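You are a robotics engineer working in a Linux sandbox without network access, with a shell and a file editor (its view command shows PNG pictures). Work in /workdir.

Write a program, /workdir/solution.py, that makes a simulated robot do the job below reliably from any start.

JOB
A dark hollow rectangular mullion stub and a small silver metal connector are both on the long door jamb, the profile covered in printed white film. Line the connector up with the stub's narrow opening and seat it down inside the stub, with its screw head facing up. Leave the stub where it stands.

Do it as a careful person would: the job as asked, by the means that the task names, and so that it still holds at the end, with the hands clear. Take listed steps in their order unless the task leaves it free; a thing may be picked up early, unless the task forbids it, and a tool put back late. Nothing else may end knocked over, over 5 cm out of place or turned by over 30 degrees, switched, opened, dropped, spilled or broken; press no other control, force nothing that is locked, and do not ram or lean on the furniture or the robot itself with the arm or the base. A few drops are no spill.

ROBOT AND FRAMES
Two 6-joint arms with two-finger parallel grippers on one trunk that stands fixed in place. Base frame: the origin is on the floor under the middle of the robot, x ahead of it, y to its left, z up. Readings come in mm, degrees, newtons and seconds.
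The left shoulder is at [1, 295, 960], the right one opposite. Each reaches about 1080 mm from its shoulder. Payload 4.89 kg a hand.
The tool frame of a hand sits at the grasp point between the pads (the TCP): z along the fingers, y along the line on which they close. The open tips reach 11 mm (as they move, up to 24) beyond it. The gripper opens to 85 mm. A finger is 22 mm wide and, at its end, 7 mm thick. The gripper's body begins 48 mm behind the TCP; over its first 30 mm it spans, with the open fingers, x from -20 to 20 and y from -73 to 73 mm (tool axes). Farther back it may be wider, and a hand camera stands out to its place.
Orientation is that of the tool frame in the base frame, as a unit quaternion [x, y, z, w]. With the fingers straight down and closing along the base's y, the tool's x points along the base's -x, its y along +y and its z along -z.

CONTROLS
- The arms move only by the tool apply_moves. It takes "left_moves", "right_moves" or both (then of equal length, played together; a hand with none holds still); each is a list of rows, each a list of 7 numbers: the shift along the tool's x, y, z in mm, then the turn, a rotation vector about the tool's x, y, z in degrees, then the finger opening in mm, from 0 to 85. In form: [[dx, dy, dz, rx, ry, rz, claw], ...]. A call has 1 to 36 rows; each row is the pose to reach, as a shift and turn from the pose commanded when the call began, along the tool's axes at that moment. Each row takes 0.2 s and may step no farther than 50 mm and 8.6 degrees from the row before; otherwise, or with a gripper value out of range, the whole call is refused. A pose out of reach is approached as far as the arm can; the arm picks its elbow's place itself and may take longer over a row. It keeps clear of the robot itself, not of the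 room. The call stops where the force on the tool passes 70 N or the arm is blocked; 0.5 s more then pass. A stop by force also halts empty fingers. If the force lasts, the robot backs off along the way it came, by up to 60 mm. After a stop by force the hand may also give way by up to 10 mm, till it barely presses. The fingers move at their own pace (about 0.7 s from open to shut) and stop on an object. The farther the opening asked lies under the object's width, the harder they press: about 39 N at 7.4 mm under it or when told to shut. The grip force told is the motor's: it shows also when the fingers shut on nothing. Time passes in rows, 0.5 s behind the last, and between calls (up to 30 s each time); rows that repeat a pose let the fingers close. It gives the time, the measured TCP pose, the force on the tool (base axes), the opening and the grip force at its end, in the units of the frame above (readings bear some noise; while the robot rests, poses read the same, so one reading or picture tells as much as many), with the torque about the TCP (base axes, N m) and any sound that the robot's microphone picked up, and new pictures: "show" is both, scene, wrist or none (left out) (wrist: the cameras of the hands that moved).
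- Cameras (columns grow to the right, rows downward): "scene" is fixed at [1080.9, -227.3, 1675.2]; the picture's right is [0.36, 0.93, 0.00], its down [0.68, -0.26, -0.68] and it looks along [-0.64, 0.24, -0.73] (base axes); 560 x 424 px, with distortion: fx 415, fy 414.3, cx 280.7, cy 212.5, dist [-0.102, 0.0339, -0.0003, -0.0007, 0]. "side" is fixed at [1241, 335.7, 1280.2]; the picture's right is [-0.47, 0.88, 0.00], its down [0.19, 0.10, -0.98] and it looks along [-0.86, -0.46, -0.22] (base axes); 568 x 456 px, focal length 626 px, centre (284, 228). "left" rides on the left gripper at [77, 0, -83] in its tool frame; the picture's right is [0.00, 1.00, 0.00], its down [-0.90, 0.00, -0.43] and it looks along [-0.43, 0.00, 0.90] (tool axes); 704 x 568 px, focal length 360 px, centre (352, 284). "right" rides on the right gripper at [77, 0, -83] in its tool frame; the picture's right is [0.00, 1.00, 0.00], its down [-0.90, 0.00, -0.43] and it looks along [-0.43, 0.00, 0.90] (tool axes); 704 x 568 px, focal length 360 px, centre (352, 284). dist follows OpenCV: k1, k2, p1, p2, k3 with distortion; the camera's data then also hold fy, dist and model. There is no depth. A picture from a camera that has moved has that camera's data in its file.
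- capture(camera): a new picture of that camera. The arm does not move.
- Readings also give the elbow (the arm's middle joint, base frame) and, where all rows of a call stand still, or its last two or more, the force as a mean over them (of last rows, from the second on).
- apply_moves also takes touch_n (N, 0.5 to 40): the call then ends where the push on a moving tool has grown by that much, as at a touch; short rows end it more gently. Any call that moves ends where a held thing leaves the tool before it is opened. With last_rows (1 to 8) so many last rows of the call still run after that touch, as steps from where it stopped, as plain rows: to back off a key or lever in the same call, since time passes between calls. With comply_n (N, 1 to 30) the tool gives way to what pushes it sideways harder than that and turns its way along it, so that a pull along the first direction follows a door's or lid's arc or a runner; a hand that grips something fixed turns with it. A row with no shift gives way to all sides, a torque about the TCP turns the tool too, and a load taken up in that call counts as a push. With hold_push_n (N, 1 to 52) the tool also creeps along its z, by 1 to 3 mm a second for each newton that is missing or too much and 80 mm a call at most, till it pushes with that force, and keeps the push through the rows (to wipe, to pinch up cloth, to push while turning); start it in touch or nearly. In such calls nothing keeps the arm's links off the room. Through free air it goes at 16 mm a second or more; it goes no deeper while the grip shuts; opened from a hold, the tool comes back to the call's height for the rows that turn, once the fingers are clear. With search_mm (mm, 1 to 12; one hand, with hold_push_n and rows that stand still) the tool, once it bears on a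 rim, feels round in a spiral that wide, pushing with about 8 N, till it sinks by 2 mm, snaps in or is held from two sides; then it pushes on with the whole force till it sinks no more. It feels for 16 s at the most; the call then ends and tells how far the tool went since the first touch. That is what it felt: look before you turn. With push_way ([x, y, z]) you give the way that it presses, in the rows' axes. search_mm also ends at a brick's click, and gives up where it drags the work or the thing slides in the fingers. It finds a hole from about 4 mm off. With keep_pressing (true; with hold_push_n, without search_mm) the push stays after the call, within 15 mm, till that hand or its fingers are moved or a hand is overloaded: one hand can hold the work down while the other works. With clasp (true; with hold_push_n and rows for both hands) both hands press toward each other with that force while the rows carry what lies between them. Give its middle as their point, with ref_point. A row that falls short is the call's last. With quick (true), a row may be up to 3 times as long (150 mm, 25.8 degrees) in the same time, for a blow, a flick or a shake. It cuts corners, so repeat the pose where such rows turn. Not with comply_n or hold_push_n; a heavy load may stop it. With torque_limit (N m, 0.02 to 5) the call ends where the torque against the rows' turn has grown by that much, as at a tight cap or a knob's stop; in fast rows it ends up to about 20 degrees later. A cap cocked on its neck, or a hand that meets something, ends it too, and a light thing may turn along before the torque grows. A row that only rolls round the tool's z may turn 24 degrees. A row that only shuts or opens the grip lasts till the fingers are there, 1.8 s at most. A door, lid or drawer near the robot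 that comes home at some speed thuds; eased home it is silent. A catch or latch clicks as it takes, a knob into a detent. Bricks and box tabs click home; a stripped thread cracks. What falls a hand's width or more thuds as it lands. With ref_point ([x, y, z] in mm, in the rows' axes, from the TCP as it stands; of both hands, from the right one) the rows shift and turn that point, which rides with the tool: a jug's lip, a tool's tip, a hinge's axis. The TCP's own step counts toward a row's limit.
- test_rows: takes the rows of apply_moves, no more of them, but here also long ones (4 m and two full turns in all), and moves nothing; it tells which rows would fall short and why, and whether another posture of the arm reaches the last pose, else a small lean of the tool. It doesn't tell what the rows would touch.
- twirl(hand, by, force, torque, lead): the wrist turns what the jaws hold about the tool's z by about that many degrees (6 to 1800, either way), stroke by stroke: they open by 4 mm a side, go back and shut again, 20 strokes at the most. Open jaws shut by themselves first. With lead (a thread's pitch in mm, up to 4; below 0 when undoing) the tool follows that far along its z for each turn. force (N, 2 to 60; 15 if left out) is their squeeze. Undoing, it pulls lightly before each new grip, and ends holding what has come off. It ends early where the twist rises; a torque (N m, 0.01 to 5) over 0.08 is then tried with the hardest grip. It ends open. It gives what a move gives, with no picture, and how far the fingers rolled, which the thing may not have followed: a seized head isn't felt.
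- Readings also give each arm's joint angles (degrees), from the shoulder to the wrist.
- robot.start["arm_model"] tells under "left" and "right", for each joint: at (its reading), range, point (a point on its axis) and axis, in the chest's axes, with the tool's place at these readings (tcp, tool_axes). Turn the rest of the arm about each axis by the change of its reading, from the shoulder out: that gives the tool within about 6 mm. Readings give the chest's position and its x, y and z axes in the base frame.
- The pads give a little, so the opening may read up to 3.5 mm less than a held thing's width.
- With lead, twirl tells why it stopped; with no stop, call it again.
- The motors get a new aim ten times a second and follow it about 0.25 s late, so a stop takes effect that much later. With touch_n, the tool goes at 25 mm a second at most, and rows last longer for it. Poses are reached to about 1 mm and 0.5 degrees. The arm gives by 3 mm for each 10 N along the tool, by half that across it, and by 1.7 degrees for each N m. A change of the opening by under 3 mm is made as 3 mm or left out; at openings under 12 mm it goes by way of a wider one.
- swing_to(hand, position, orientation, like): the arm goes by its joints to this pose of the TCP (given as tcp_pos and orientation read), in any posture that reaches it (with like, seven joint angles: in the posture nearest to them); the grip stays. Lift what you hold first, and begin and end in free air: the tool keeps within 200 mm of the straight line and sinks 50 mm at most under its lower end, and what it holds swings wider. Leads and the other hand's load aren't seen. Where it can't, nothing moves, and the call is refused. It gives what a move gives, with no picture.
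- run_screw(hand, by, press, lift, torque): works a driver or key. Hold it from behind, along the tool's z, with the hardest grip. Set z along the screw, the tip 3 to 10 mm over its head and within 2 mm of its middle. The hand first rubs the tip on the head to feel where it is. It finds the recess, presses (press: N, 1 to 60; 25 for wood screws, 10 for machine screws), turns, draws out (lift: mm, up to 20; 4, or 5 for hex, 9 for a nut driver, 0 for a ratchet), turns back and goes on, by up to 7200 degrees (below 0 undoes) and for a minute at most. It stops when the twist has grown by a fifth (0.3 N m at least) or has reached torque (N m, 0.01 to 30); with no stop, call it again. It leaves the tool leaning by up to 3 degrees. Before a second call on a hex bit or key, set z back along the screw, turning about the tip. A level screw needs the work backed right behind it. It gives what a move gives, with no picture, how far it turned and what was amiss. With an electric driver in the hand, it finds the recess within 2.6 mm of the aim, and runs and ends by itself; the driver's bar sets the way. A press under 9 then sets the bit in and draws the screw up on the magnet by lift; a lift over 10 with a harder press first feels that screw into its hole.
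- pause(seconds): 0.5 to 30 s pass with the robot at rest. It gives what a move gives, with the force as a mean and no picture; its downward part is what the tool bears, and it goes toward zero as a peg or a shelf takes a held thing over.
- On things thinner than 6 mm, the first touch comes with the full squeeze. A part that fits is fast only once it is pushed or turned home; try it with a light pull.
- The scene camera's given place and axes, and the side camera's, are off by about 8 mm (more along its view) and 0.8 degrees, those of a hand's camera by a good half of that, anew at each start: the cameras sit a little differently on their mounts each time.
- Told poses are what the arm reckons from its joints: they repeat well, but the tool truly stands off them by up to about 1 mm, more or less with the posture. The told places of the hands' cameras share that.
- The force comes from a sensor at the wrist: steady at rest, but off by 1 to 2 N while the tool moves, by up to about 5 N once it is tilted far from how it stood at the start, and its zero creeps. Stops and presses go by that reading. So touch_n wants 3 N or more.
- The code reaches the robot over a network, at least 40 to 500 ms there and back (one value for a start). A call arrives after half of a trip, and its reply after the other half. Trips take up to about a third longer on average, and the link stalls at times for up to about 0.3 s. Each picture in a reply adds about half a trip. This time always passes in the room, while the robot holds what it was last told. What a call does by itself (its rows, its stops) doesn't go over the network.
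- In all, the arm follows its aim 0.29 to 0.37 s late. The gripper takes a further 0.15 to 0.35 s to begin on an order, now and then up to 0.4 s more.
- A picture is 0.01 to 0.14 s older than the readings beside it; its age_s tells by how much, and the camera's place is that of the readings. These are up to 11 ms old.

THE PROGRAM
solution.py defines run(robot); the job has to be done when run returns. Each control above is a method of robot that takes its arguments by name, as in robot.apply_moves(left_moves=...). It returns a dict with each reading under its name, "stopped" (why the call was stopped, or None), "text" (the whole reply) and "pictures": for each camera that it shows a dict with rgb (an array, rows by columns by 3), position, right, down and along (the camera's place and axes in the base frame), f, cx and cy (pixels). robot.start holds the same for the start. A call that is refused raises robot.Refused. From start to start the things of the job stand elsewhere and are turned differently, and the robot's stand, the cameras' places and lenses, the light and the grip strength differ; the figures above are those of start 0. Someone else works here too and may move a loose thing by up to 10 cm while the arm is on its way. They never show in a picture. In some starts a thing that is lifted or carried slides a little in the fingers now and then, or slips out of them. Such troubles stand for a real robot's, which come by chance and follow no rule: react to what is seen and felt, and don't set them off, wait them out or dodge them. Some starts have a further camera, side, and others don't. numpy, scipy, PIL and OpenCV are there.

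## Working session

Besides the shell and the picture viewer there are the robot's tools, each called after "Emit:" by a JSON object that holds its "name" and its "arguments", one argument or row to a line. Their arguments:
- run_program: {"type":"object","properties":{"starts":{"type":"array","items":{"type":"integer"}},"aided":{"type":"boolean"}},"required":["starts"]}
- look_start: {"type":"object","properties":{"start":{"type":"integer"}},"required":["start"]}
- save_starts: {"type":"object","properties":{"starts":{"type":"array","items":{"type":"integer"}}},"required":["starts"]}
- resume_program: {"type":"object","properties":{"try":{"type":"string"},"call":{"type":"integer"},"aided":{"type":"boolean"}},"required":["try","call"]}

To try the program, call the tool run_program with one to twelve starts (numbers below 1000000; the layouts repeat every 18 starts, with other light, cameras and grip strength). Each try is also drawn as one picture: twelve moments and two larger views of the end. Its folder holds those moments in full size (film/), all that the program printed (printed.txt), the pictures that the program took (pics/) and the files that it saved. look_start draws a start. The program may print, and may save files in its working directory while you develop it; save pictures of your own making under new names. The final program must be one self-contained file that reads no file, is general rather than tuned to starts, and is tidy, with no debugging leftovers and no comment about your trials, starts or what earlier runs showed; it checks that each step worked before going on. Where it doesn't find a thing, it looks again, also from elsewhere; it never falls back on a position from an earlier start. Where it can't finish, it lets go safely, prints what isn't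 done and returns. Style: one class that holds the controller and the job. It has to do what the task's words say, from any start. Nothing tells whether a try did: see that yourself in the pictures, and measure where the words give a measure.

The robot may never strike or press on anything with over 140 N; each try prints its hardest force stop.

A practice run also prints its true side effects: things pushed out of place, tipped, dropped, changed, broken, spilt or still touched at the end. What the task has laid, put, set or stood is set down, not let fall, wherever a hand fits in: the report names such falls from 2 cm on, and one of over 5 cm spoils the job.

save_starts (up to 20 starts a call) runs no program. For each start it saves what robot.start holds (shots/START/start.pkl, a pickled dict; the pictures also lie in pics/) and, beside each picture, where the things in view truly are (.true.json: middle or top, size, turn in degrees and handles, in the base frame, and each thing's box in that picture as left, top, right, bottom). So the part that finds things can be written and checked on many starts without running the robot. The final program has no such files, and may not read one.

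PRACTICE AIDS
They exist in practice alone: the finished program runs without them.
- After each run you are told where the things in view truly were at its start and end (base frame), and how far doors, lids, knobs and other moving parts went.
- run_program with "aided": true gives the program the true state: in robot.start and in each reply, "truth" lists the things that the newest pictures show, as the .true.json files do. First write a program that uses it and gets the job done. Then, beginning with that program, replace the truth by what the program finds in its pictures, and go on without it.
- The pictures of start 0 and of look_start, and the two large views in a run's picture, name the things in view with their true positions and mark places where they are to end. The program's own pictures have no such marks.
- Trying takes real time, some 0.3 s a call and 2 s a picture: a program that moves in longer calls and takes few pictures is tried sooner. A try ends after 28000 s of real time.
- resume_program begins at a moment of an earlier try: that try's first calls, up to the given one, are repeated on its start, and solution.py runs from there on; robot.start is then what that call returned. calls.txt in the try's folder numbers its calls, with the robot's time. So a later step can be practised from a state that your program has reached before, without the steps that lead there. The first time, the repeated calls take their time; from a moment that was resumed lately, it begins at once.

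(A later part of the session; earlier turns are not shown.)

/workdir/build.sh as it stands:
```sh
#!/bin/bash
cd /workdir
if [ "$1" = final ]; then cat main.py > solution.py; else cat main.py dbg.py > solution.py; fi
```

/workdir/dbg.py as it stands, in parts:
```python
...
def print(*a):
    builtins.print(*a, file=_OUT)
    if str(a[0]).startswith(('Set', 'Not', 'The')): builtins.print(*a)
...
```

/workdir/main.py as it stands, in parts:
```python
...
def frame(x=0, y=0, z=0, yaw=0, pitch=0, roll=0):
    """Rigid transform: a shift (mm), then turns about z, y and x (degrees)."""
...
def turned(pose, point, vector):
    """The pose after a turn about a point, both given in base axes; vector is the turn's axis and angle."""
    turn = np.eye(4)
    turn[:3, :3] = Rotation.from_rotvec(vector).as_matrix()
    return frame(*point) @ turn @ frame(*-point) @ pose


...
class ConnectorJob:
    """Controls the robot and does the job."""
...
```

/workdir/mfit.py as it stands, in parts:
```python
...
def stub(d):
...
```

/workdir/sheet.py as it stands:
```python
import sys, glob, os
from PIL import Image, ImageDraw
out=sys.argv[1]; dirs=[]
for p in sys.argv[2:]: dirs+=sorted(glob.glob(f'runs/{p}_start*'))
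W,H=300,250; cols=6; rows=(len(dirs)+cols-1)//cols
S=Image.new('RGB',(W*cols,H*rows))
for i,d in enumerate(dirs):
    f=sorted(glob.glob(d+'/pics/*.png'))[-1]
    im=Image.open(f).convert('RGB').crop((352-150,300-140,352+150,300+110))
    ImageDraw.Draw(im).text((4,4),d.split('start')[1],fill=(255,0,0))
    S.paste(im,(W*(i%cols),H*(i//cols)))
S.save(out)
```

Emit:
{"name": "run_program", "arguments": {
  "starts": [3036,3037,3038,3039,3040,3041,3042,3043,3044,3045,3046,3047],
  "aided": false
}}

```text
start 3036: the program ran to its end; ended at 69 s after 37 calls; force stops 0; side effects: none; picture: runs/029_start3036/film.png
truly, at the start (base frame, mm): mullion connector middle [759.0, -12.0, 990.0], turned -84.0 degrees; short mullion stub bore top [544.0, 23.0, 975.0], turned -91.0 degrees; short mullion stub middle [544.0, 19.0, 997.0], turned -91.0 degrees; jamb end channel middle [524.0, -2.0, 959.0], slid to 7.0 (shut 0.0, open 20.0); first connector near cheek middle [741.0, -14.0, 992.0], slid to 3.2 (shut 0.0, open 3.0); first connector screw middle [759.0, -12.0, 1004.0], turned to 1800.0 degrees (shut 0.0, open 1800.0)
truly, at the end (base frame, mm): mullion connector middle [544.0, 22.0, 990.0], turned -91.0 degrees; short mullion stub bore top [544.0, 22.0, 975.0], turned -91.0 degrees
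truly, parts that move: jamb end channel slides from 0 (shut) to 20 (open) mm: 7 at the start, 7 to 7 on the way, 7 at the end; first connector near cheek slides from 0 (shut) to 3 (open) mm: 3.2 at the start, 3.2 to 3.2 on the way, 3.2 at the end; first connector screw turns from 0 (shut) to 1800 (open) degrees: 1800 at the start, 1800 to 1800 on the way, 1800 at the end; first connector far cheek slides from 0 (shut) to 3 (open) mm: 3.2 at the start, 3.2 to 3.2 on the way, 3.2 at the end
The connector is seated in the stub, screw head up.

start 3037: the program ran to its end; ended at 164 s after 83 calls; force stops 0; side effects: none; picture: runs/029_start3037/film.png
truly, at the start (base frame, mm): mullion connector middle [940.0, 3.0, 990.0], turned -85.0 degrees; short mullion stub bore top [703.0, 18.0, 975.0], turned 1.0 degrees; jamb end channel middle [574.0, -2.0, 959.0], slid to 7.0 (shut 0.0, open 20.0)
truly, at the end (base frame, mm): mullion connector middle [704.0, 18.0, 990.0], turned 1.0 degrees; short mullion stub bore top [704.0, 18.0, 975.0], turned 1.0 degrees
truly, parts that move: jamb end channel slides from 0 (shut) to 20 (open) mm: 7 at the start, 7 to 7 on the way, 7 at the end; first connector near cheek slides from 0 (shut) to 3 (open) mm: 3.2 at the start, 3.2 to 3.2 on the way, 3.2 at the end; first connector screw turns from 0 (shut) to 1800 (open) degrees: 1800 at the start, 1800 to 1800 on the way, 1800 at the end; first connector far cheek slides from 0 (shut) to 3 (open) mm: 3.2 at the start, 3.2 to 3.2 on the way, 3.2 at the end; first connector screw shank slides from 0 (shut) to 4 (open) mm: 4 at the start, 4 to 4 on the way, 4 at the end
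Setback: the connector slipped out of the fingers.
The connector is seated in the stub, screw head up.

start 3038: the program ran to its end; ended at 119 s after 60 calls; force stops 0; side effects: none; picture: runs/029_start3038/film.png
truly, at the start (base frame, mm): mullion connector middle [960.0, 79.0, 990.0], turned -83.0 degrees; short mullion stub bore top [840.0, 60.0, 975.0], turned -156.0 degrees; jamb end channel middle [524.0, 48.0, 959.0], slid to 7.0 (shut 0.0, open 20.0)
truly, at the end (base frame, mm): mullion connector middle [838.0, 60.0, 990.0], turned 24.0 degrees; short mullion stub bore top [839.0, 59.0, 975.0], turned -156.0 degrees
truly, parts that move: jamb end channel slides from 0 (shut) to 20 (open) mm: 7 at the start, 7 to 7 on the way, 7 at the end; first connector near cheek slides from 0 (shut) to 3 (open) mm: 3.2 at the start, 3.2 to 3.2 on the way, 3.2 at the end; first connector screw turns from 0 (shut) to 1800 (open) degrees: 1800 at the start, 1800 to 1800 on the way, 1800 at the end; first connector far cheek slides from 0 (shut) to 3 (open) mm: 3.2 at the start, 3.2 to 3.2 on the way, 3.2 at the end
The connector is seated in the stub, screw head up.

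start 3039: the program ran to its end; ended at 159 s after 82 calls; force stops 0; side effects: none; picture: runs/029_start3039/film.png
truly, at the start (base frame, mm): mullion connector middle [946.0, 69.0, 990.0], turned 122.0 degrees; short mullion stub bore top [651.0, 57.0, 975.0], turned -148.0 degrees; jamb end channel middle [574.0, 48.0, 959.0], slid to 7.0 (shut 0.0, open 20.0); short mullion stub middle [648.0, 55.0, 997.0], turned -148.0 degrees
truly, at the end (base frame, mm): mullion connector middle [650.0, 56.0, 990.0], turned 32.0 degrees; short mullion stub bore top [651.0, 57.0, 975.0], turned -148.0 degrees
truly, parts that move: jamb end channel slides from 0 (shut) to 20 (open) mm: 7 at the start, 7 to 7 on the way, 7 at the end; first connector far cheek slides from 0 (shut) to 3 (open) mm: 3.2 at the start, 3.2 to 3.2 on the way, 3.2 at the end; first connector screw turns from 0 (shut) to 1800 (open) degrees: 1800 at the start, 1800 to 1800 on the way, 1800 at the end; first connector near cheek slides from 0 (shut) to 3 (open) mm: 3.2 at the start, 3.2 to 3.2 on the way, 3.2 at the end; first connector screw shank slides from 0 (shut) to 4 (open) mm: 4 at the start, 4 to 4 on the way, 4 at the end
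Setback: the connector slipped out of the fingers.
The connector is seated in the stub, screw head up.

start 3040: the program ran to its end; ended at 107 s after 57 calls; force stops 0; side effects: none; picture: runs/029_start3040/film.png
truly, at the start (base frame, mm): mullion connector middle [968.0, 10.0, 990.0], turned 103.0 degrees; short mullion stub bore top [640.0, 4.0, 975.0], turned 7.0 degrees; jamb end channel middle [524.0, -2.0, 959.0], slid to 7.0 (shut 0.0, open 20.0); short mullion stub middle [644.0, 5.0, 997.0], turned 7.0 degrees
truly, at the end (base frame, mm): mullion connector middle [641.0, 5.0, 990.0], turned -172.0 degrees; short mullion stub bore top [640.0, 4.0, 975.0], turned 7.0 degrees
truly, parts that move: jamb end channel slides from 0 (shut) to 20 (open) mm: 7 at the start, 7 to 7 on the way, 7 at the end; first connector far cheek slides from 0 (shut) to 3 (open) mm: 3.2 at the start, 3.2 to 3.2 on the way, 3.2 at the end; first connector screw turns from 0 (shut) to 1800 (open) degrees: 1800 at the start, 1800 to 1800 on the way, 1800 at the end; first connector near cheek slides from 0 (shut) to 3 (open) mm: 3.2 at the start, 3.2 to 3.2 on the way, 3.2 at the end; first connector screw shank slides from 0 (shut) to 4 (open) mm: 4 at the start, 4 to 4 on the way, 4 at the end
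The connector is seated in the stub, screw head up.

start 3041: the program ran to its end; ended at 107 s after 57 calls; force stops 0; side effects: none; picture: runs/029_start3041/film.png
truly, at the start (base frame, mm): mullion connector middle [959.0, 38.0, 990.0], turned -11.0 degrees; short mullion stub bore top [611.0, -20.0, 975.0], turned 180.0 degrees; short mullion stub middle [607.0, -20.0, 997.0], turned 180.0 degrees; jamb end channel middle [524.0, -2.0, 959.0], slid to 7.0 (shut 0.0, open 20.0)
truly, at the end (base frame, mm): mullion connector middle [611.0, -20.0, 990.0], turned 0.0 degrees; short mullion stub bore top [611.0, -20.0, 975.0], turned -180.0 degrees
truly, parts that move: jamb end channel slides from 0 (shut) to 20 (open) mm: 7 at the start, 7 to 7 on the way, 7 at the end; first connector near cheek slides from 0 (shut) to 3 (open) mm: 3.2 at the start, 3.2 to 3.2 on the way, 3.2 at the end; first connector screw turns from 0 (shut) to 1800 (open) degrees: 1800 at the start, 1800 to 1800 on the way, 1800 at the end; first connector far cheek slides from 0 (shut) to 3 (open) mm: 3.2 at the start, 3.2 to 3.2 on the way, 3.2 at the end; first connector screw shank slides from 0 (shut) to 4 (open) mm: 4 at the start, 4 to 4 on the way, 4 at the end
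The connector is seated in the stub, screw head up.

start 3042: the program ran to its end; ended at 67 s after 36 calls; force stops 0; side effects: none; picture: runs/029_start3042/film.png
truly, at the start (base frame, mm): mullion connector middle [825.0, -8.0, 990.0], turned 79.0 degrees; short mullion stub bore top [600.0, 14.0, 975.0], turned 108.0 degrees; short mullion stub middle [599.0, 18.0, 997.0], turned 108.0 degrees; jamb end channel middle [524.0, -2.0, 959.0], slid to 7.0 (shut 0.0, open 20.0); driver bit middle [533.0, -377.0, 810.0], turned 4.0 degrees; short black offcut middle [584.0, -372.0, 812.0], turned 16.0 degrees; driver bit middle [533.0, -388.0, 810.0], turned 4.0 degrees; first connector far cheek middle [807.0, -5.0, 992.0], slid to 3.2 (shut 0.0, open 3.0); small bit box middle [533.0, -383.0, 807.0], turned -86.0 degrees; tall white offcut middle [561.0, -419.0, 815.0], turned -71.0 degrees; teal tapping block middle [616.0, -389.0, 813.0], turned -70.0 degrees; first connector screw middle [825.0, -8.0, 1004.0], turned to 1800.0 degrees (shut 0.0, open 1800.0); long grey offcut middle [425.0, -401.0, 805.0], turned -80.0 degrees; tall white offcut middle [577.0, -446.0, 815.0], turned -71.0 degrees; steel air screwdriver direction switch middle [512.0, -436.0, 802.0], slid to 0.0 (shut 0.0, open 12.0)
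truly, at the end (base frame, mm): mullion connector middle [600.0, 15.0, 990.0], turned 108.0 degrees; short mullion stub bore top [600.0, 15.0, 975.0], turned 107.0 degrees
truly, parts that move: jamb end channel slides from 0 (shut) to 20 (open) mm: 7 at the start, 7 to 7 on the way, 7 at the end; first connector far cheek slides from 0 (shut) to 3 (open) mm: 3.2 at the start, 3.2 to 3.2 on the way, 3.2 at the end; first connector screw turns from 0 (shut) to 1800 (open) degrees: 1800 at the start, 1800 to 1800 on the way, 1800 at the end; steel air screwdriver direction switch slides from 0 (shut) to 12 (open) mm: 0 at the start, 0 to 0 on the way, 0 at the end; first connector near cheek slides from 0 (shut) to 3 (open) mm: 3.2 at the start, 3.2 to 3.2 on the way, 3.2 at the end; first connector screw shank slides from 0 (shut) to 4 (open) mm: 4 at the start, 4 to 4 on the way, 4 at the end
The connector is seated in the stub, screw head up.

start 3043: the program ran to its end; ended at 100 s after 57 calls; force stops 0; side effects: none; picture: runs/029_start3043/film.png
truly, at the start (base frame, mm): mullion connector middle [991.0, 3.0, 990.0], turned 43.0 degrees; short mullion stub bore top [650.0, -30.0, 975.0], turned 180.0 degrees; jamb end channel middle [574.0, -2.0, 959.0], slid to 7.0 (shut 0.0, open 20.0); short mullion stub middle [646.0, -30.0, 997.0], turned 180.0 degrees
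truly, at the end (base frame, mm): mullion connector middle [649.0, -30.0, 990.0], turned 0.0 degrees; short mullion stub bore top [650.0, -30.0, 975.0], turned 180.0 degrees
truly, parts that move: jamb end channel slides from 0 (shut) to 20 (open) mm: 7 at the start, 7 to 7 on the way, 7 at the end; first connector far cheek slides from 0 (shut) to 3 (open) mm: 3.2 at the start, 3.2 to 3.2 on the way, 3.2 at the end; first connector screw turns from 0 (shut) to 1800 (open) degrees: 1800 at the start, 1800 to 1800 on the way, 1800 at the end; first connector near cheek slides from 0 (shut) to 3 (open) mm: 3.2 at the start, 3.2 to 3.2 on the way, 3.2 at the end; first connector screw shank slides from 0 (shut) to 4 (open) mm: 4 at the start, 4 to 4 on the way, 4 at the end
The connector is seated in the stub, screw head up.

start 3044: the program ran to its end; ended at 139 s after 69 calls; force stops 0; side effects: none; picture: runs/029_start3044/film.png
truly, at the start (base frame, mm): mullion connector middle [902.0, -10.0, 990.0], turned 172.0 degrees; short mullion stub bore top [582.0, -29.0, 975.0], turned 133.0 degrees; short mullion stub middle [579.0, -26.0, 997.0], turned 133.0 degrees; jamb end channel middle [524.0, -2.0, 959.0], slid to 7.0 (shut 0.0, open 20.0); driver bit middle [533.0, -377.0, 810.0], turned 4.0 degrees; driver bit middle [533.0, -388.0, 810.0], turned 4.0 degrees; short black offcut middle [584.0, -372.0, 812.0], turned 16.0 degrees; small bit box middle [533.0, -383.0, 807.0], turned -86.0 degrees; tall white offcut middle [561.0, -419.0, 815.0], turned -71.0 degrees; long grey offcut middle [425.0, -401.0, 805.0], turned -80.0 degrees; teal tapping block middle [616.0, -389.0, 813.0], turned -70.0 degrees; steel air screwdriver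 middle [419.0, -498.0, 834.0], turned -72.0 degrees; tall white offcut middle [577.0, -446.0, 815.0], turned -71.0 degrees; steel air screwdriver direction switch middle [512.0, -436.0, 802.0], slid to 0.0 (shut 0.0, open 12.0); steel air screwdriver trigger middle [465.0, -486.0, 820.0], slid to -0.0 (shut 0.0, open 6.0); long screw middle [591.0, -478.0, 828.0], turned 17.0 degrees
truly, at the end (base frame, mm): mullion connector middle [582.0, -28.0, 990.0], turned 133.0 degrees; short mullion stub bore top [582.0, -29.0, 975.0], turned 133.0 degrees
truly, parts that move: jamb end channel slides from 0 (shut) to 20 (open) mm: 7 at the start, 7 to 7 on the way, 7 at the end; steel air screwdriver direction switch slides from 0 (shut) to 12 (open) mm: 0 at the start, 0 to 0 on the way, 0 at the end; steel air screwdriver trigger slides from 0 (shut) to 6 (open) mm: -0 at the start, -0 to -0 on the way, -0 at the end; first connector far cheek slides from 0 (shut) to 3 (open) mm: 3.2 at the start, 3.2 to 3.2 on the way, 3.2 at the end; first connector screw turns from 0 (shut) to 1800 (open) degrees: 1800 at the start, 1800 to 1800 on the way, 1800 at the end; first connector near cheek slides from 0 (shut) to 3 (open) mm: 3.2 at the start, 3.2 to 3.2 on the way, 3.2 at the end
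Setback: the connector slipped out of the fingers.
The connector is seated in the stub, screw head up.

start 3045: the program ran to its end; ended at 115 s after 55 calls; force stops 0; side effects: none; picture: runs/029_start3045/film.png
truly, at the start (base frame, mm): mullion connector middle [882.0, 16.0, 990.0], turned 139.0 degrees; short mullion stub bore top [613.0, 8.0, 975.0], turned -102.0 degrees; short mullion stub middle [612.0, 4.0, 997.0], turned -102.0 degrees; jamb end channel middle [574.0, -2.0, 959.0], slid to 7.0 (shut 0.0, open 20.0)
truly, at the end (base frame, mm): mullion connector middle [612.0, 7.0, 990.0], turned 78.0 degrees; short mullion stub bore top [613.0, 8.0, 975.0], turned -102.0 degrees
truly, parts that move: jamb end channel slides from 0 (shut) to 20 (open) mm: 7 at the start, 7 to 7 on the way, 7 at the end; first connector far cheek slides from 0 (shut) to 3 (open) mm: 3.2 at the start, 3.2 to 3.2 on the way, 3.2 at the end; first connector screw turns from 0 (shut) to 1800 (open) degrees: 1800 at the start, 1800 to 1800 on the way, 1800 at the end; first connector near cheek slides from 0 (shut) to 3 (open) mm: 3.2 at the start, 3.2 to 3.2 on the way, 3.2 at the end
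The connector is seated in the stub, screw head up.

start 3046: the program ran to its end; ended at 66 s after 37 calls; force stops 0; side effects: none; picture: runs/029_start3046/film.png
truly, at the start (base frame, mm): mullion connector middle [736.0, -28.0, 990.0], turned 17.0 degrees; short mullion stub bore top [591.0, 9.0, 975.0], turned 154.0 degrees; short mullion stub middle [587.0, 11.0, 997.0], turned 154.0 degrees; jamb end channel middle [524.0, -2.0, 959.0], slid to 7.0 (shut 0.0, open 20.0)
truly, at the end (base frame, mm): mullion connector middle [590.0, 9.0, 990.0], turned -25.0 degrees; short mullion stub bore top [591.0, 9.0, 975.0], turned 154.0 degrees
truly, parts that move: jamb end channel slides from 0 (shut) to 20 (open) mm: 7 at the start, 7 to 7 on the way, 7 at the end; first connector screw turns from 0 (shut) to 1800 (open) degrees: 1800 at the start, 1800 to 1800 on the way, 1800 at the end; first connector far cheek slides from 0 (shut) to 3 (open) mm: 3.2 at the start, 3.2 to 3.2 on the way, 3.2 at the end; first connector near cheek slides from 0 (shut) to 3 (open) mm: 3.2 at the start, 3.2 to 3.2 on the way, 3.2 at the end; first connector screw shank slides from 0 (shut) to 4 (open) mm: 4 at the start, 4 to 4 on the way, 4 at the end
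The connector is seated in the stub, screw head up.

start 3047: the program ran to its end; ended at 205 s after 95 calls; force stops 0; side effects: none; picture: runs/029_start3047/film.png
truly, at the start (base frame, mm): mullion connector middle [953.0, -59.0, 990.0], turned 81.0 degrees; short mullion stub bore top [600.0, -36.0, 975.0], turned -106.0 degrees; jamb end channel middle [524.0, -52.0, 959.0], slid to 7.0 (shut 0.0, open 20.0); short mullion stub middle [599.0, -40.0, 997.0], turned -106.0 degrees
truly, at the end (base frame, mm): mullion connector middle [600.0, -38.0, 990.0], turned 73.0 degrees; short mullion stub bore top [600.0, -37.0, 975.0], turned -106.0 degrees
truly, parts that move: jamb end channel slides from 0 (shut) to 20 (open) mm: 7 at the start, 7 to 7 on the way, 7 at the end; first connector far cheek slides from 0 (shut) to 3 (open) mm: 3.2 at the start, 3.2 to 3.2 on the way, 3.2 at the end; first connector screw turns from 0 (shut) to 1800 (open) degrees: 1800 at the start, 1800 to 1800 on the way, 1800 at the end; first connector near cheek slides from 0 (shut) to 3 (open) mm: 3.2 at the start, 3.2 to 3.2 on the way, 3.2 at the end; first connector screw shank slides from 0 (shut) to 4 (open) mm: 4 at the start, 4 to 4 on the way, 4 at the end
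Setback: the connector slipped out of the fingers.
Setback: the connector slipped out of the fingers.
The connector is seated in the stub, screw head up.
```

```bash
cd /workdir && python sheet.py ends2.png 028 029 && cp solution.py final_ok.py && md5sum solution.py && cat > stale.py <<'EOF'


# practice shim: make the remembered place of a thing wrong once, as if someone had moved it
import zlib as _z
_survey, _aim = ConnectorJob.survey, ConnectorJob.aim


def _mode(self):
    if not hasattr(self, "_m"):
        self._m = _z.crc32(self.robot.start["pictures"]["right"]["rgb"].tobytes()) % 4
        self._done = False
    return self._m


def _shift(self, pose, d, yaw):
    return turned(frame(*(self.jamb[:3, 0] * d)) @ pose, (frame(*(self.jamb[:3, 0] * d)) @ pose)[:3, 3],
                  np.radians([0, 0, yaw]))


def survey(self):
    _survey(self)
    m = _mode(self)
    if not self._done and m in (0, 1, 2):
        self._done = True
        gap = norm(self.connector[:2, 3] - self.stub[:2, 3])
        if m == 0:
            self.connector = _shift(self, self.connector, -95 if gap > 220 else 60, 25)
        elif m == 1:
            self.connector = _shift(self, self.connector, 40, -15)
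        else:
            self.stub = _shift(self, self.stub, 70 if gap > 200 else -50, 15)
        print("STALE mode", m, "gap", round(gap))


def aim(self):
    plan = _aim(self)
    if not self._done and _mode(self) == 3:
        self._done = True
        self.connector = _shift(self, self.connector, -30, 0)
        print("STALE mode 3")
    return plan


ConnectorJob.survey, ConnectorJob.aim = survey, aim
EOF
cat main.py stale.py > solution.py && python -c "import solution"
```

```text
cf1335938084725be3a46645d7ae44ee  solution.py
```

View /workdir/ends2.png

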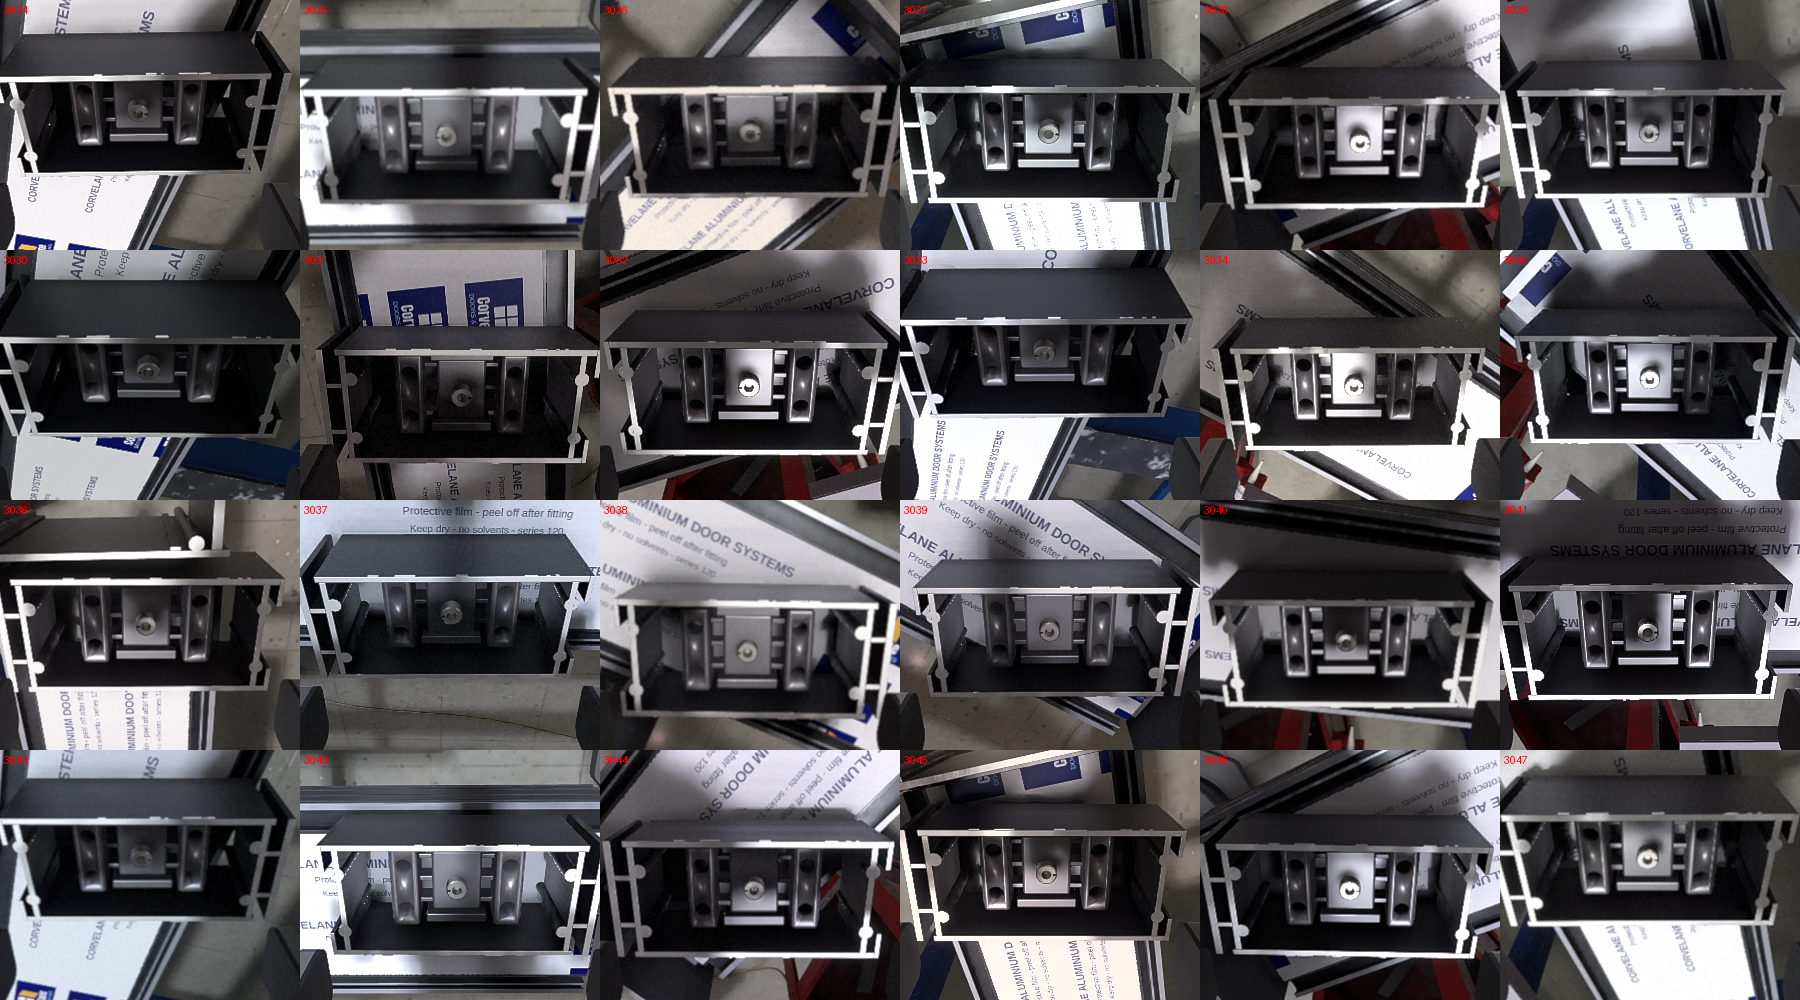

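Emit:
{"name": "run_program", "arguments": {
  "starts": [3006,3008,3010,3012,3015,3018,3019,3021,3022,3023,3024,3028],
  "aided": true
}}

```text
start 3006: the program ran to its end; ended at 83 s after 41 calls; force stops 0; side effects: none; picture: runs/030_start3006/film.png
truly, at the start (base frame, mm): mullion connector middle [825.0, -8.0, 990.0], turned 79.0 degrees; short mullion stub bore top [600.0, 14.0, 975.0], turned 108.0 degrees; short mullion stub middle [599.0, 18.0, 997.0], turned 108.0 degrees; jamb end channel middle [524.0, -2.0, 959.0], slid to 7.0 (shut 0.0, open 20.0)
truly, at the end (base frame, mm): mullion connector middle [600.0, 16.0, 990.0], turned 107.0 degrees; short mullion stub bore top [600.0, 15.0, 975.0], turned 108.0 degrees
truly, parts that move: jamb end channel slides from 0 (shut) to 20 (open) mm: 7 at the start, 7 to 7 on the way, 7 at the end; first connector far cheek slides from 0 (shut) to 3 (open) mm: 3.2 at the start, 3.2 to 3.2 on the way, 3.2 at the end; first connector screw turns from 0 (shut) to 1800 (open) degrees: 1800 at the start, 1800 to 1800 on the way, 1800 at the end; first connector near cheek slides from 0 (shut) to 3 (open) mm: 3.2 at the start, 3.2 to 3.2 on the way, 3.2 at the end; first connector screw shank slides from 0 (shut) to 4 (open) mm: 4 at the start, 4 to 4 on the way, 4 at the end
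STALE mode 1 gap 226
The connector is seated in the stub, screw head up.

start 3008: the program ran to its end; ended at 132 s after 64 calls; force stops 0; side effects: none; picture: runs/030_start3008/film.png
truly, at the start (base frame, mm): mullion connector middle [902.0, -10.0, 990.0], turned 172.0 degrees; short mullion stub bore top [582.0, -29.0, 975.0], turned 133.0 degrees; short mullion stub middle [579.0, -26.0, 997.0], turned 133.0 degrees; jamb end channel middle [524.0, -2.0, 959.0], slid to 7.0 (shut 0.0, open 20.0)
truly, at the end (base frame, mm): mullion connector middle [581.0, -28.0, 990.0], turned 133.0 degrees; short mullion stub bore top [581.0, -28.0, 975.0], turned 132.0 degrees
truly, parts that move: jamb end channel slides from 0 (shut) to 20 (open) mm: 7 at the start, 7 to 7 on the way, 7 at the end; first connector far cheek slides from 0 (shut) to 3 (open) mm: 3.2 at the start, 3.2 to 3.2 on the way, 3.2 at the end; first connector screw turns from 0 (shut) to 1800 (open) degrees: 1800 at the start, 1800 to 1800 on the way, 1800 at the end; first connector near cheek slides from 0 (shut) to 3 (open) mm: 3.2 at the start, 3.2 to 3.2 on the way, 3.2 at the end
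STALE mode 0 gap 321
The connector is seated in the stub, screw head up.

start 3010: the program ran to its end; ended at 100 s after 41 calls; force stops 0; side effects: none; picture: runs/030_start3010/film.png
truly, at the start (base frame, mm): mullion connector middle [736.0, -28.0, 990.0], turned 17.0 degrees; short mullion stub bore top [591.0, 9.0, 975.0], turned 154.0 degrees; short mullion stub middle [587.0, 11.0, 997.0], turned 154.0 degrees; jamb end channel middle [524.0, -2.0, 959.0], slid to 7.0 (shut 0.0, open 20.0); first connector screw middle [736.0, -28.0, 1004.0], turned to 1800.0 degrees (shut 0.0, open 1800.0); first connector near cheek middle [742.0, -46.0, 992.0], slid to 3.2 (shut 0.0, open 3.0); first connector far cheek middle [730.0, -10.0, 992.0], slid to 3.2 (shut 0.0, open 3.0)
truly, at the end (base frame, mm): mullion connector middle [590.0, 10.0, 990.0], turned -25.0 degrees; short mullion stub bore top [590.0, 9.0, 975.0], turned 154.0 degrees
truly, parts that move: jamb end channel slides from 0 (shut) to 20 (open) mm: 7 at the start, 7 to 7 on the way, 7 at the end; first connector screw turns from 0 (shut) to 1800 (open) degrees: 1800 at the start, 1800 to 1800 on the way, 1800 at the end; first connector near cheek slides from 0 (shut) to 3 (open) mm: 3.2 at the start, 3.2 to 3.2 on the way, 3.2 at the end; first connector far cheek slides from 0 (shut) to 3 (open) mm: 3.2 at the start, 3.2 to 3.2 on the way, 3.2 at the end; first connector screw shank slides from 0 (shut) to 4 (open) mm: 4 at the start, 4 to 4 on the way, 4 at the end
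STALE mode 0 gap 150
The connector is seated in the stub, screw head up.

start 3012: the program ran to its end; ended at 80 s after 41 calls; force stops 0; side effects: none; picture: runs/030_start3012/film.png
truly, at the start (base frame, mm): mullion connector middle [905.0, 41.0, 990.0], turned -116.0 degrees; short mullion stub bore top [698.0, 61.0, 975.0], turned -73.0 degrees; jamb end channel middle [524.0, 48.0, 959.0], slid to 7.0 (shut 0.0, open 20.0); short mullion stub middle [699.0, 57.0, 997.0], turned -73.0 degrees
truly, at the end (base frame, mm): mullion connector middle [698.0, 60.0, 990.0], turned -73.0 degrees; short mullion stub bore top [698.0, 61.0, 975.0], turned -73.0 degrees
truly, parts that move: jamb end channel slides from 0 (shut) to 20 (open) mm: 7 at the start, 7 to 7 on the way, 7 at the end; first connector near cheek slides from 0 (shut) to 3 (open) mm: 3.2 at the start, 3.2 to 3.2 on the way, 3.2 at the end; first connector screw turns from 0 (shut) to 1800 (open) degrees: 1800 at the start, 1800 to 1800 on the way, 1800 at the end; first connector far cheek slides from 0 (shut) to 3 (open) mm: 3.2 at the start, 3.2 to 3.2 on the way, 3.2 at the end; first connector screw shank slides from 0 (shut) to 4 (open) mm: 4 at the start, 4 to 4 on the way, 4 at the end
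STALE mode 0 gap 208
The connector is seated in the stub, screw head up.

start 3015: the program ran to its end; ended at 80 s after 40 calls; force stops 0; side effects: none; picture: runs/030_start3015/film.png
truly, at the start (base frame, mm): mullion connector middle [878.0, -36.0, 990.0], turned -27.0 degrees; short mullion stub bore top [737.0, -34.0, 975.0], turned -75.0 degrees; jamb end channel middle [524.0, -52.0, 959.0], slid to 7.0 (shut 0.0, open 20.0); short mullion stub middle [738.0, -38.0, 997.0], turned -75.0 degrees; driver bit middle [533.0, -427.0, 810.0], turned 4.0 degrees; short black offcut middle [584.0, -422.0, 812.0], turned 16.0 degrees; driver bit middle [533.0, -438.0, 810.0], turned 4.0 degrees
truly, at the end (base frame, mm): mullion connector middle [724.0, -40.0, 990.0], turned 102.0 degrees; short mullion stub bore top [724.0, -39.0, 975.0], turned -78.0 degrees
truly, parts that move: jamb end channel slides from 0 (shut) to 20 (open) mm: 7 at the start, 7 to 7 on the way, 7 at the end; first connector near cheek slides from 0 (shut) to 3 (open) mm: 3.2 at the start, 3.2 to 3.2 on the way, 3.2 at the end; first connector screw turns from 0 (shut) to 1800 (open) degrees: 1800 at the start, 1800 to 1800 on the way, 1800 at the end; first connector far cheek slides from 0 (shut) to 3 (open) mm: 3.2 at the start, 3.2 to 3.2 on the way, 3.2 at the end
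STALE mode 2 gap 141
The connector is seated in the stub, screw head up.

start 3018: the program ran to its end; ended at 89 s after 43 calls; force stops 0; side effects: none; picture: runs/030_start3018/film.png
truly, at the start (base frame, mm): mullion connector middle [759.0, -12.0, 990.0], turned -84.0 degrees; short mullion stub bore top [544.0, 23.0, 975.0], turned -91.0 degrees; short mullion stub middle [544.0, 19.0, 997.0], turned -91.0 degrees; jamb end channel middle [524.0, -2.0, 959.0], slid to 7.0 (shut 0.0, open 20.0); first connector near cheek middle [741.0, -14.0, 992.0], slid to 3.2 (shut 0.0, open 3.0); first connector screw middle [759.0, -12.0, 1004.0], turned to 1800.0 degrees (shut 0.0, open 1800.0); first connector far cheek middle [777.0, -10.0, 992.0], slid to 3.2 (shut 0.0, open 3.0)
truly, at the end (base frame, mm): mullion connector middle [544.0, 22.0, 990.0], turned -91.0 degrees; short mullion stub bore top [544.0, 23.0, 975.0], turned -91.0 degrees
truly, parts that move: jamb end channel slides from 0 (shut) to 20 (open) mm: 7 at the start, 7 to 7 on the way, 7 at the end; first connector near cheek slides from 0 (shut) to 3 (open) mm: 3.2 at the start, 3.2 to 3.2 on the way, 3.2 at the end; first connector screw turns from 0 (shut) to 1800 (open) degrees: 1800 at the start, 1800 to 1800 on the way, 1800 at the end; first connector far cheek slides from 0 (shut) to 3 (open) mm: 3.2 at the start, 3.2 to 3.2 on the way, 3.2 at the end
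STALE mode 1 gap 218
The connector is seated in the stub, screw head up.

start 3019: the program ran to its end; ended at 198 s after 91 calls; force stops 0; side effects: none; picture: runs/030_start3019/film.png
truly, at the start (base frame, mm): mullion connector middle [940.0, 3.0, 990.0], turned -85.0 degrees; short mullion stub bore top [703.0, 18.0, 975.0], turned 1.0 degrees; jamb end channel middle [574.0, -2.0, 959.0], slid to 7.0 (shut 0.0, open 20.0)
truly, at the end (base frame, mm): mullion connector middle [704.0, 18.0, 990.0], turned 1.0 degrees; short mullion stub bore top [704.0, 18.0, 975.0], turned 1.0 degrees
truly, parts that move: jamb end channel slides from 0 (shut) to 20 (open) mm: 7 at the start, 7 to 7 on the way, 7 at the end; first connector near cheek slides from 0 (shut) to 3 (open) mm: 3.2 at the start, 3.2 to 3.2 on the way, 3.2 at the end; first connector screw turns from 0 (shut) to 1800 (open) degrees: 1800 at the start, 1800 to 1800 on the way, 1800 at the end; first connector far cheek slides from 0 (shut) to 3 (open) mm: 3.2 at the start, 3.2 to 3.2 on the way, 3.2 at the end; first connector screw shank slides from 0 (shut) to 4 (open) mm: 4 at the start, 4 to 4 on the way, 4 at the end
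STALE mode 0 gap 237
Setback: the connector slipped out of the fingers.
The connector is seated in the stub, screw head up.

start 3021: the program ran to its end; ended at 122 s after 61 calls; force stops 0; side effects: none; picture: runs/030_start3021/film.png
truly, at the start (base frame, mm): mullion connector middle [946.0, 69.0, 990.0], turned 122.0 degrees; short mullion stub bore top [651.0, 57.0, 975.0], turned -148.0 degrees; jamb end channel middle [574.0, 48.0, 959.0], slid to 7.0 (shut 0.0, open 20.0); short mullion stub middle [648.0, 55.0, 997.0], turned -148.0 degrees; long grey offcut middle [476.0, -351.0, 805.0], turned -80.0 degrees
truly, at the end (base frame, mm): mullion connector middle [650.0, 57.0, 990.0], turned 32.0 degrees; short mullion stub bore top [650.0, 57.0, 975.0], turned -148.0 degrees
truly, parts that move: jamb end channel slides from 0 (shut) to 20 (open) mm: 7 at the start, 7 to 7 on the way, 7 at the end; first connector far cheek slides from 0 (shut) to 3 (open) mm: 3.2 at the start, 3.2 to 3.2 on the way, 3.2 at the end; first connector screw turns from 0 (shut) to 1800 (open) degrees: 1800 at the start, 1800 to 1800 on the way, 1800 at the end; first connector near cheek slides from 0 (shut) to 3 (open) mm: 3.2 at the start, 3.2 to 3.2 on the way, 3.2 at the end; first connector screw shank slides from 0 (shut) to 4 (open) mm: 4 at the start, 4 to 4 on the way, 4 at the end
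STALE mode 2 gap 293
The connector is seated in the stub, screw head up.

start 3022: the program ran to its end; ended at 119 s after 60 calls; force stops 0; side effects: none; picture: runs/030_start3022/film.png
truly, at the start (base frame, mm): mullion connector middle [968.0, 10.0, 990.0], turned 103.0 degrees; short mullion stub bore top [640.0, 4.0, 975.0], turned 7.0 degrees; jamb end channel middle [524.0, -2.0, 959.0], slid to 7.0 (shut 0.0, open 20.0); short mullion stub middle [644.0, 5.0, 997.0], turned 7.0 degrees
truly, at the end (base frame, mm): mullion connector middle [641.0, 5.0, 990.0], turned -172.0 degrees; short mullion stub bore top [640.0, 5.0, 975.0], turned 7.0 degrees
truly, parts that move: jamb end channel slides from 0 (shut) to 20 (open) mm: 7 at the start, 7 to 7 on the way, 7 at the end; first connector far cheek slides from 0 (shut) to 3 (open) mm: 3.2 at the start, 3.2 to 3.2 on the way, 3.2 at the end; first connector screw turns from 0 (shut) to 1800 (open) degrees: 1800 at the start, 1800 to 1800 on the way, 1800 at the end; first connector near cheek slides from 0 (shut) to 3 (open) mm: 3.2 at the start, 3.2 to 3.2 on the way, 3.2 at the end
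STALE mode 0 gap 328
The connector is seated in the stub, screw head up.

start 3023: the program ran to its end; ended at 120 s after 61 calls; force stops 0; side effects: none; picture: runs/030_start3023/film.png
truly, at the start (base frame, mm): mullion connector middle [959.0, 38.0, 990.0], turned -11.0 degrees; short mullion stub bore top [611.0, -20.0, 975.0], turned 180.0 degrees; jamb end channel middle [524.0, -2.0, 959.0], slid to 7.0 (shut 0.0, open 20.0); short mullion stub middle [607.0, -20.0, 997.0], turned 180.0 degrees
truly, at the end (base frame, mm): mullion connector middle [610.0, -20.0, 990.0], turned 0.0 degrees; short mullion stub bore top [610.0, -20.0, 975.0], turned 180.0 degrees
truly, parts that move: jamb end channel slides from 0 (shut) to 20 (open) mm: 7 at the start, 7 to 7 on the way, 7 at the end; first connector near cheek slides from 0 (shut) to 3 (open) mm: 3.2 at the start, 3.2 to 3.2 on the way, 3.2 at the end; first connector screw turns from 0 (shut) to 1800 (open) degrees: 1800 at the start, 1800 to 1800 on the way, 1800 at the end; first connector far cheek slides from 0 (shut) to 3 (open) mm: 3.2 at the start, 3.2 to 3.2 on the way, 3.2 at the end; first connector screw shank slides from 0 (shut) to 4 (open) mm: 4 at the start, 4 to 4 on the way, 4 at the end
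STALE mode 2 gap 352
The connector is seated in the stub, screw head up.

start 3024: the program ran to its end; ended at 94 s after 41 calls; force stops 0; side effects: none; picture: runs/030_start3024/film.png
truly, at the start (base frame, mm): mullion connector middle [825.0, -8.0, 990.0], turned 79.0 degrees; short mullion stub bore top [600.0, 14.0, 975.0], turned 108.0 degrees; short mullion stub middle [599.0, 18.0, 997.0], turned 108.0 degrees; jamb end channel middle [524.0, -2.0, 959.0], slid to 7.0 (shut 0.0, open 20.0)
truly, at the end (base frame, mm): mullion connector middle [600.0, 15.0, 990.0], turned 108.0 degrees; short mullion stub bore top [600.0, 15.0, 975.0], turned 107.0 degrees
truly, parts that move: jamb end channel slides from 0 (shut) to 20 (open) mm: 7 at the start, 7 to 7 on the way, 7 at the end; first connector far cheek slides from 0 (shut) to 3 (open) mm: 3.2 at the start, 3.2 to 3.2 on the way, 3.2 at the end; first connector screw turns from 0 (shut) to 1800 (open) degrees: 1800 at the start, 1800 to 1800 on the way, 1800 at the end; first connector near cheek slides from 0 (shut) to 3 (open) mm: 3.2 at the start, 3.2 to 3.2 on the way, 3.2 at the end; first connector screw shank slides from 0 (shut) to 4 (open) mm: 4 at the start, 4 to 4 on the way, 4 at the end
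STALE mode 1 gap 226
The connector is seated in the stub, screw head up.

start 3028: the program ran to its end; ended at 411 s after 176 calls; force stops 0; side effects: none; picture: runs/030_start3028/film.png
truly, at the start (base frame, mm): mullion connector middle [736.0, -28.0, 990.0], turned 17.0 degrees; short mullion stub bore top [591.0, 9.0, 975.0], turned 154.0 degrees; short mullion stub middle [587.0, 11.0, 997.0], turned 154.0 degrees; jamb end channel middle [524.0, -2.0, 959.0], slid to 7.0 (shut 0.0, open 20.0); first connector screw middle [736.0, -28.0, 1004.0], turned to 1800.0 degrees (shut 0.0, open 1800.0); first connector near cheek middle [742.0, -46.0, 992.0], slid to 3.2 (shut 0.0, open 3.0); first connector far cheek middle [730.0, -10.0, 992.0], slid to 3.2 (shut 0.0, open 3.0)
truly, at the end (base frame, mm): mullion connector middle [590.0, 10.0, 990.0], turned 154.0 degrees; short mullion stub bore top [590.0, 9.0, 975.0], turned 155.0 degrees
truly, parts that move: jamb end channel slides from 0 (shut) to 20 (open) mm: 7 at the start, 7 to 7 on the way, 7 at the end; first connector screw turns from 0 (shut) to 1800 (open) degrees: 1800 at the start, 1800 to 1800 on the way, 1800 at the end; first connector near cheek slides from 0 (shut) to 3 (open) mm: 3.2 at the start, 3.2 to 3.2 on the way, 3.2 at the end; first connector far cheek slides from 0 (shut) to 3 (open) mm: 3.2 at the start, 3.2 to 3.2 on the way, 3.2 at the end; first connector screw shank slides from 0 (shut) to 4 (open) mm: 4 at the start, 4 to 4 on the way, 4 at the end
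STALE mode 3
Setback: the fingers touched something on the way down.
Setback: the connector slipped out of the fingers.
Setback: the connector does not sit square in the fingers.
Setback: the connector has slid to the finger tips.
The connector is seated in the stub, screw head up.
```

```bash
cd /workdir && ./build.sh final && cmp solution.py final_ok.py && md5sum solution.py && grep -c -i "stale\|dbg\|truth" solution.py
```

```text
cf1335938084725be3a46645d7ae44ee  solution.py
0
```

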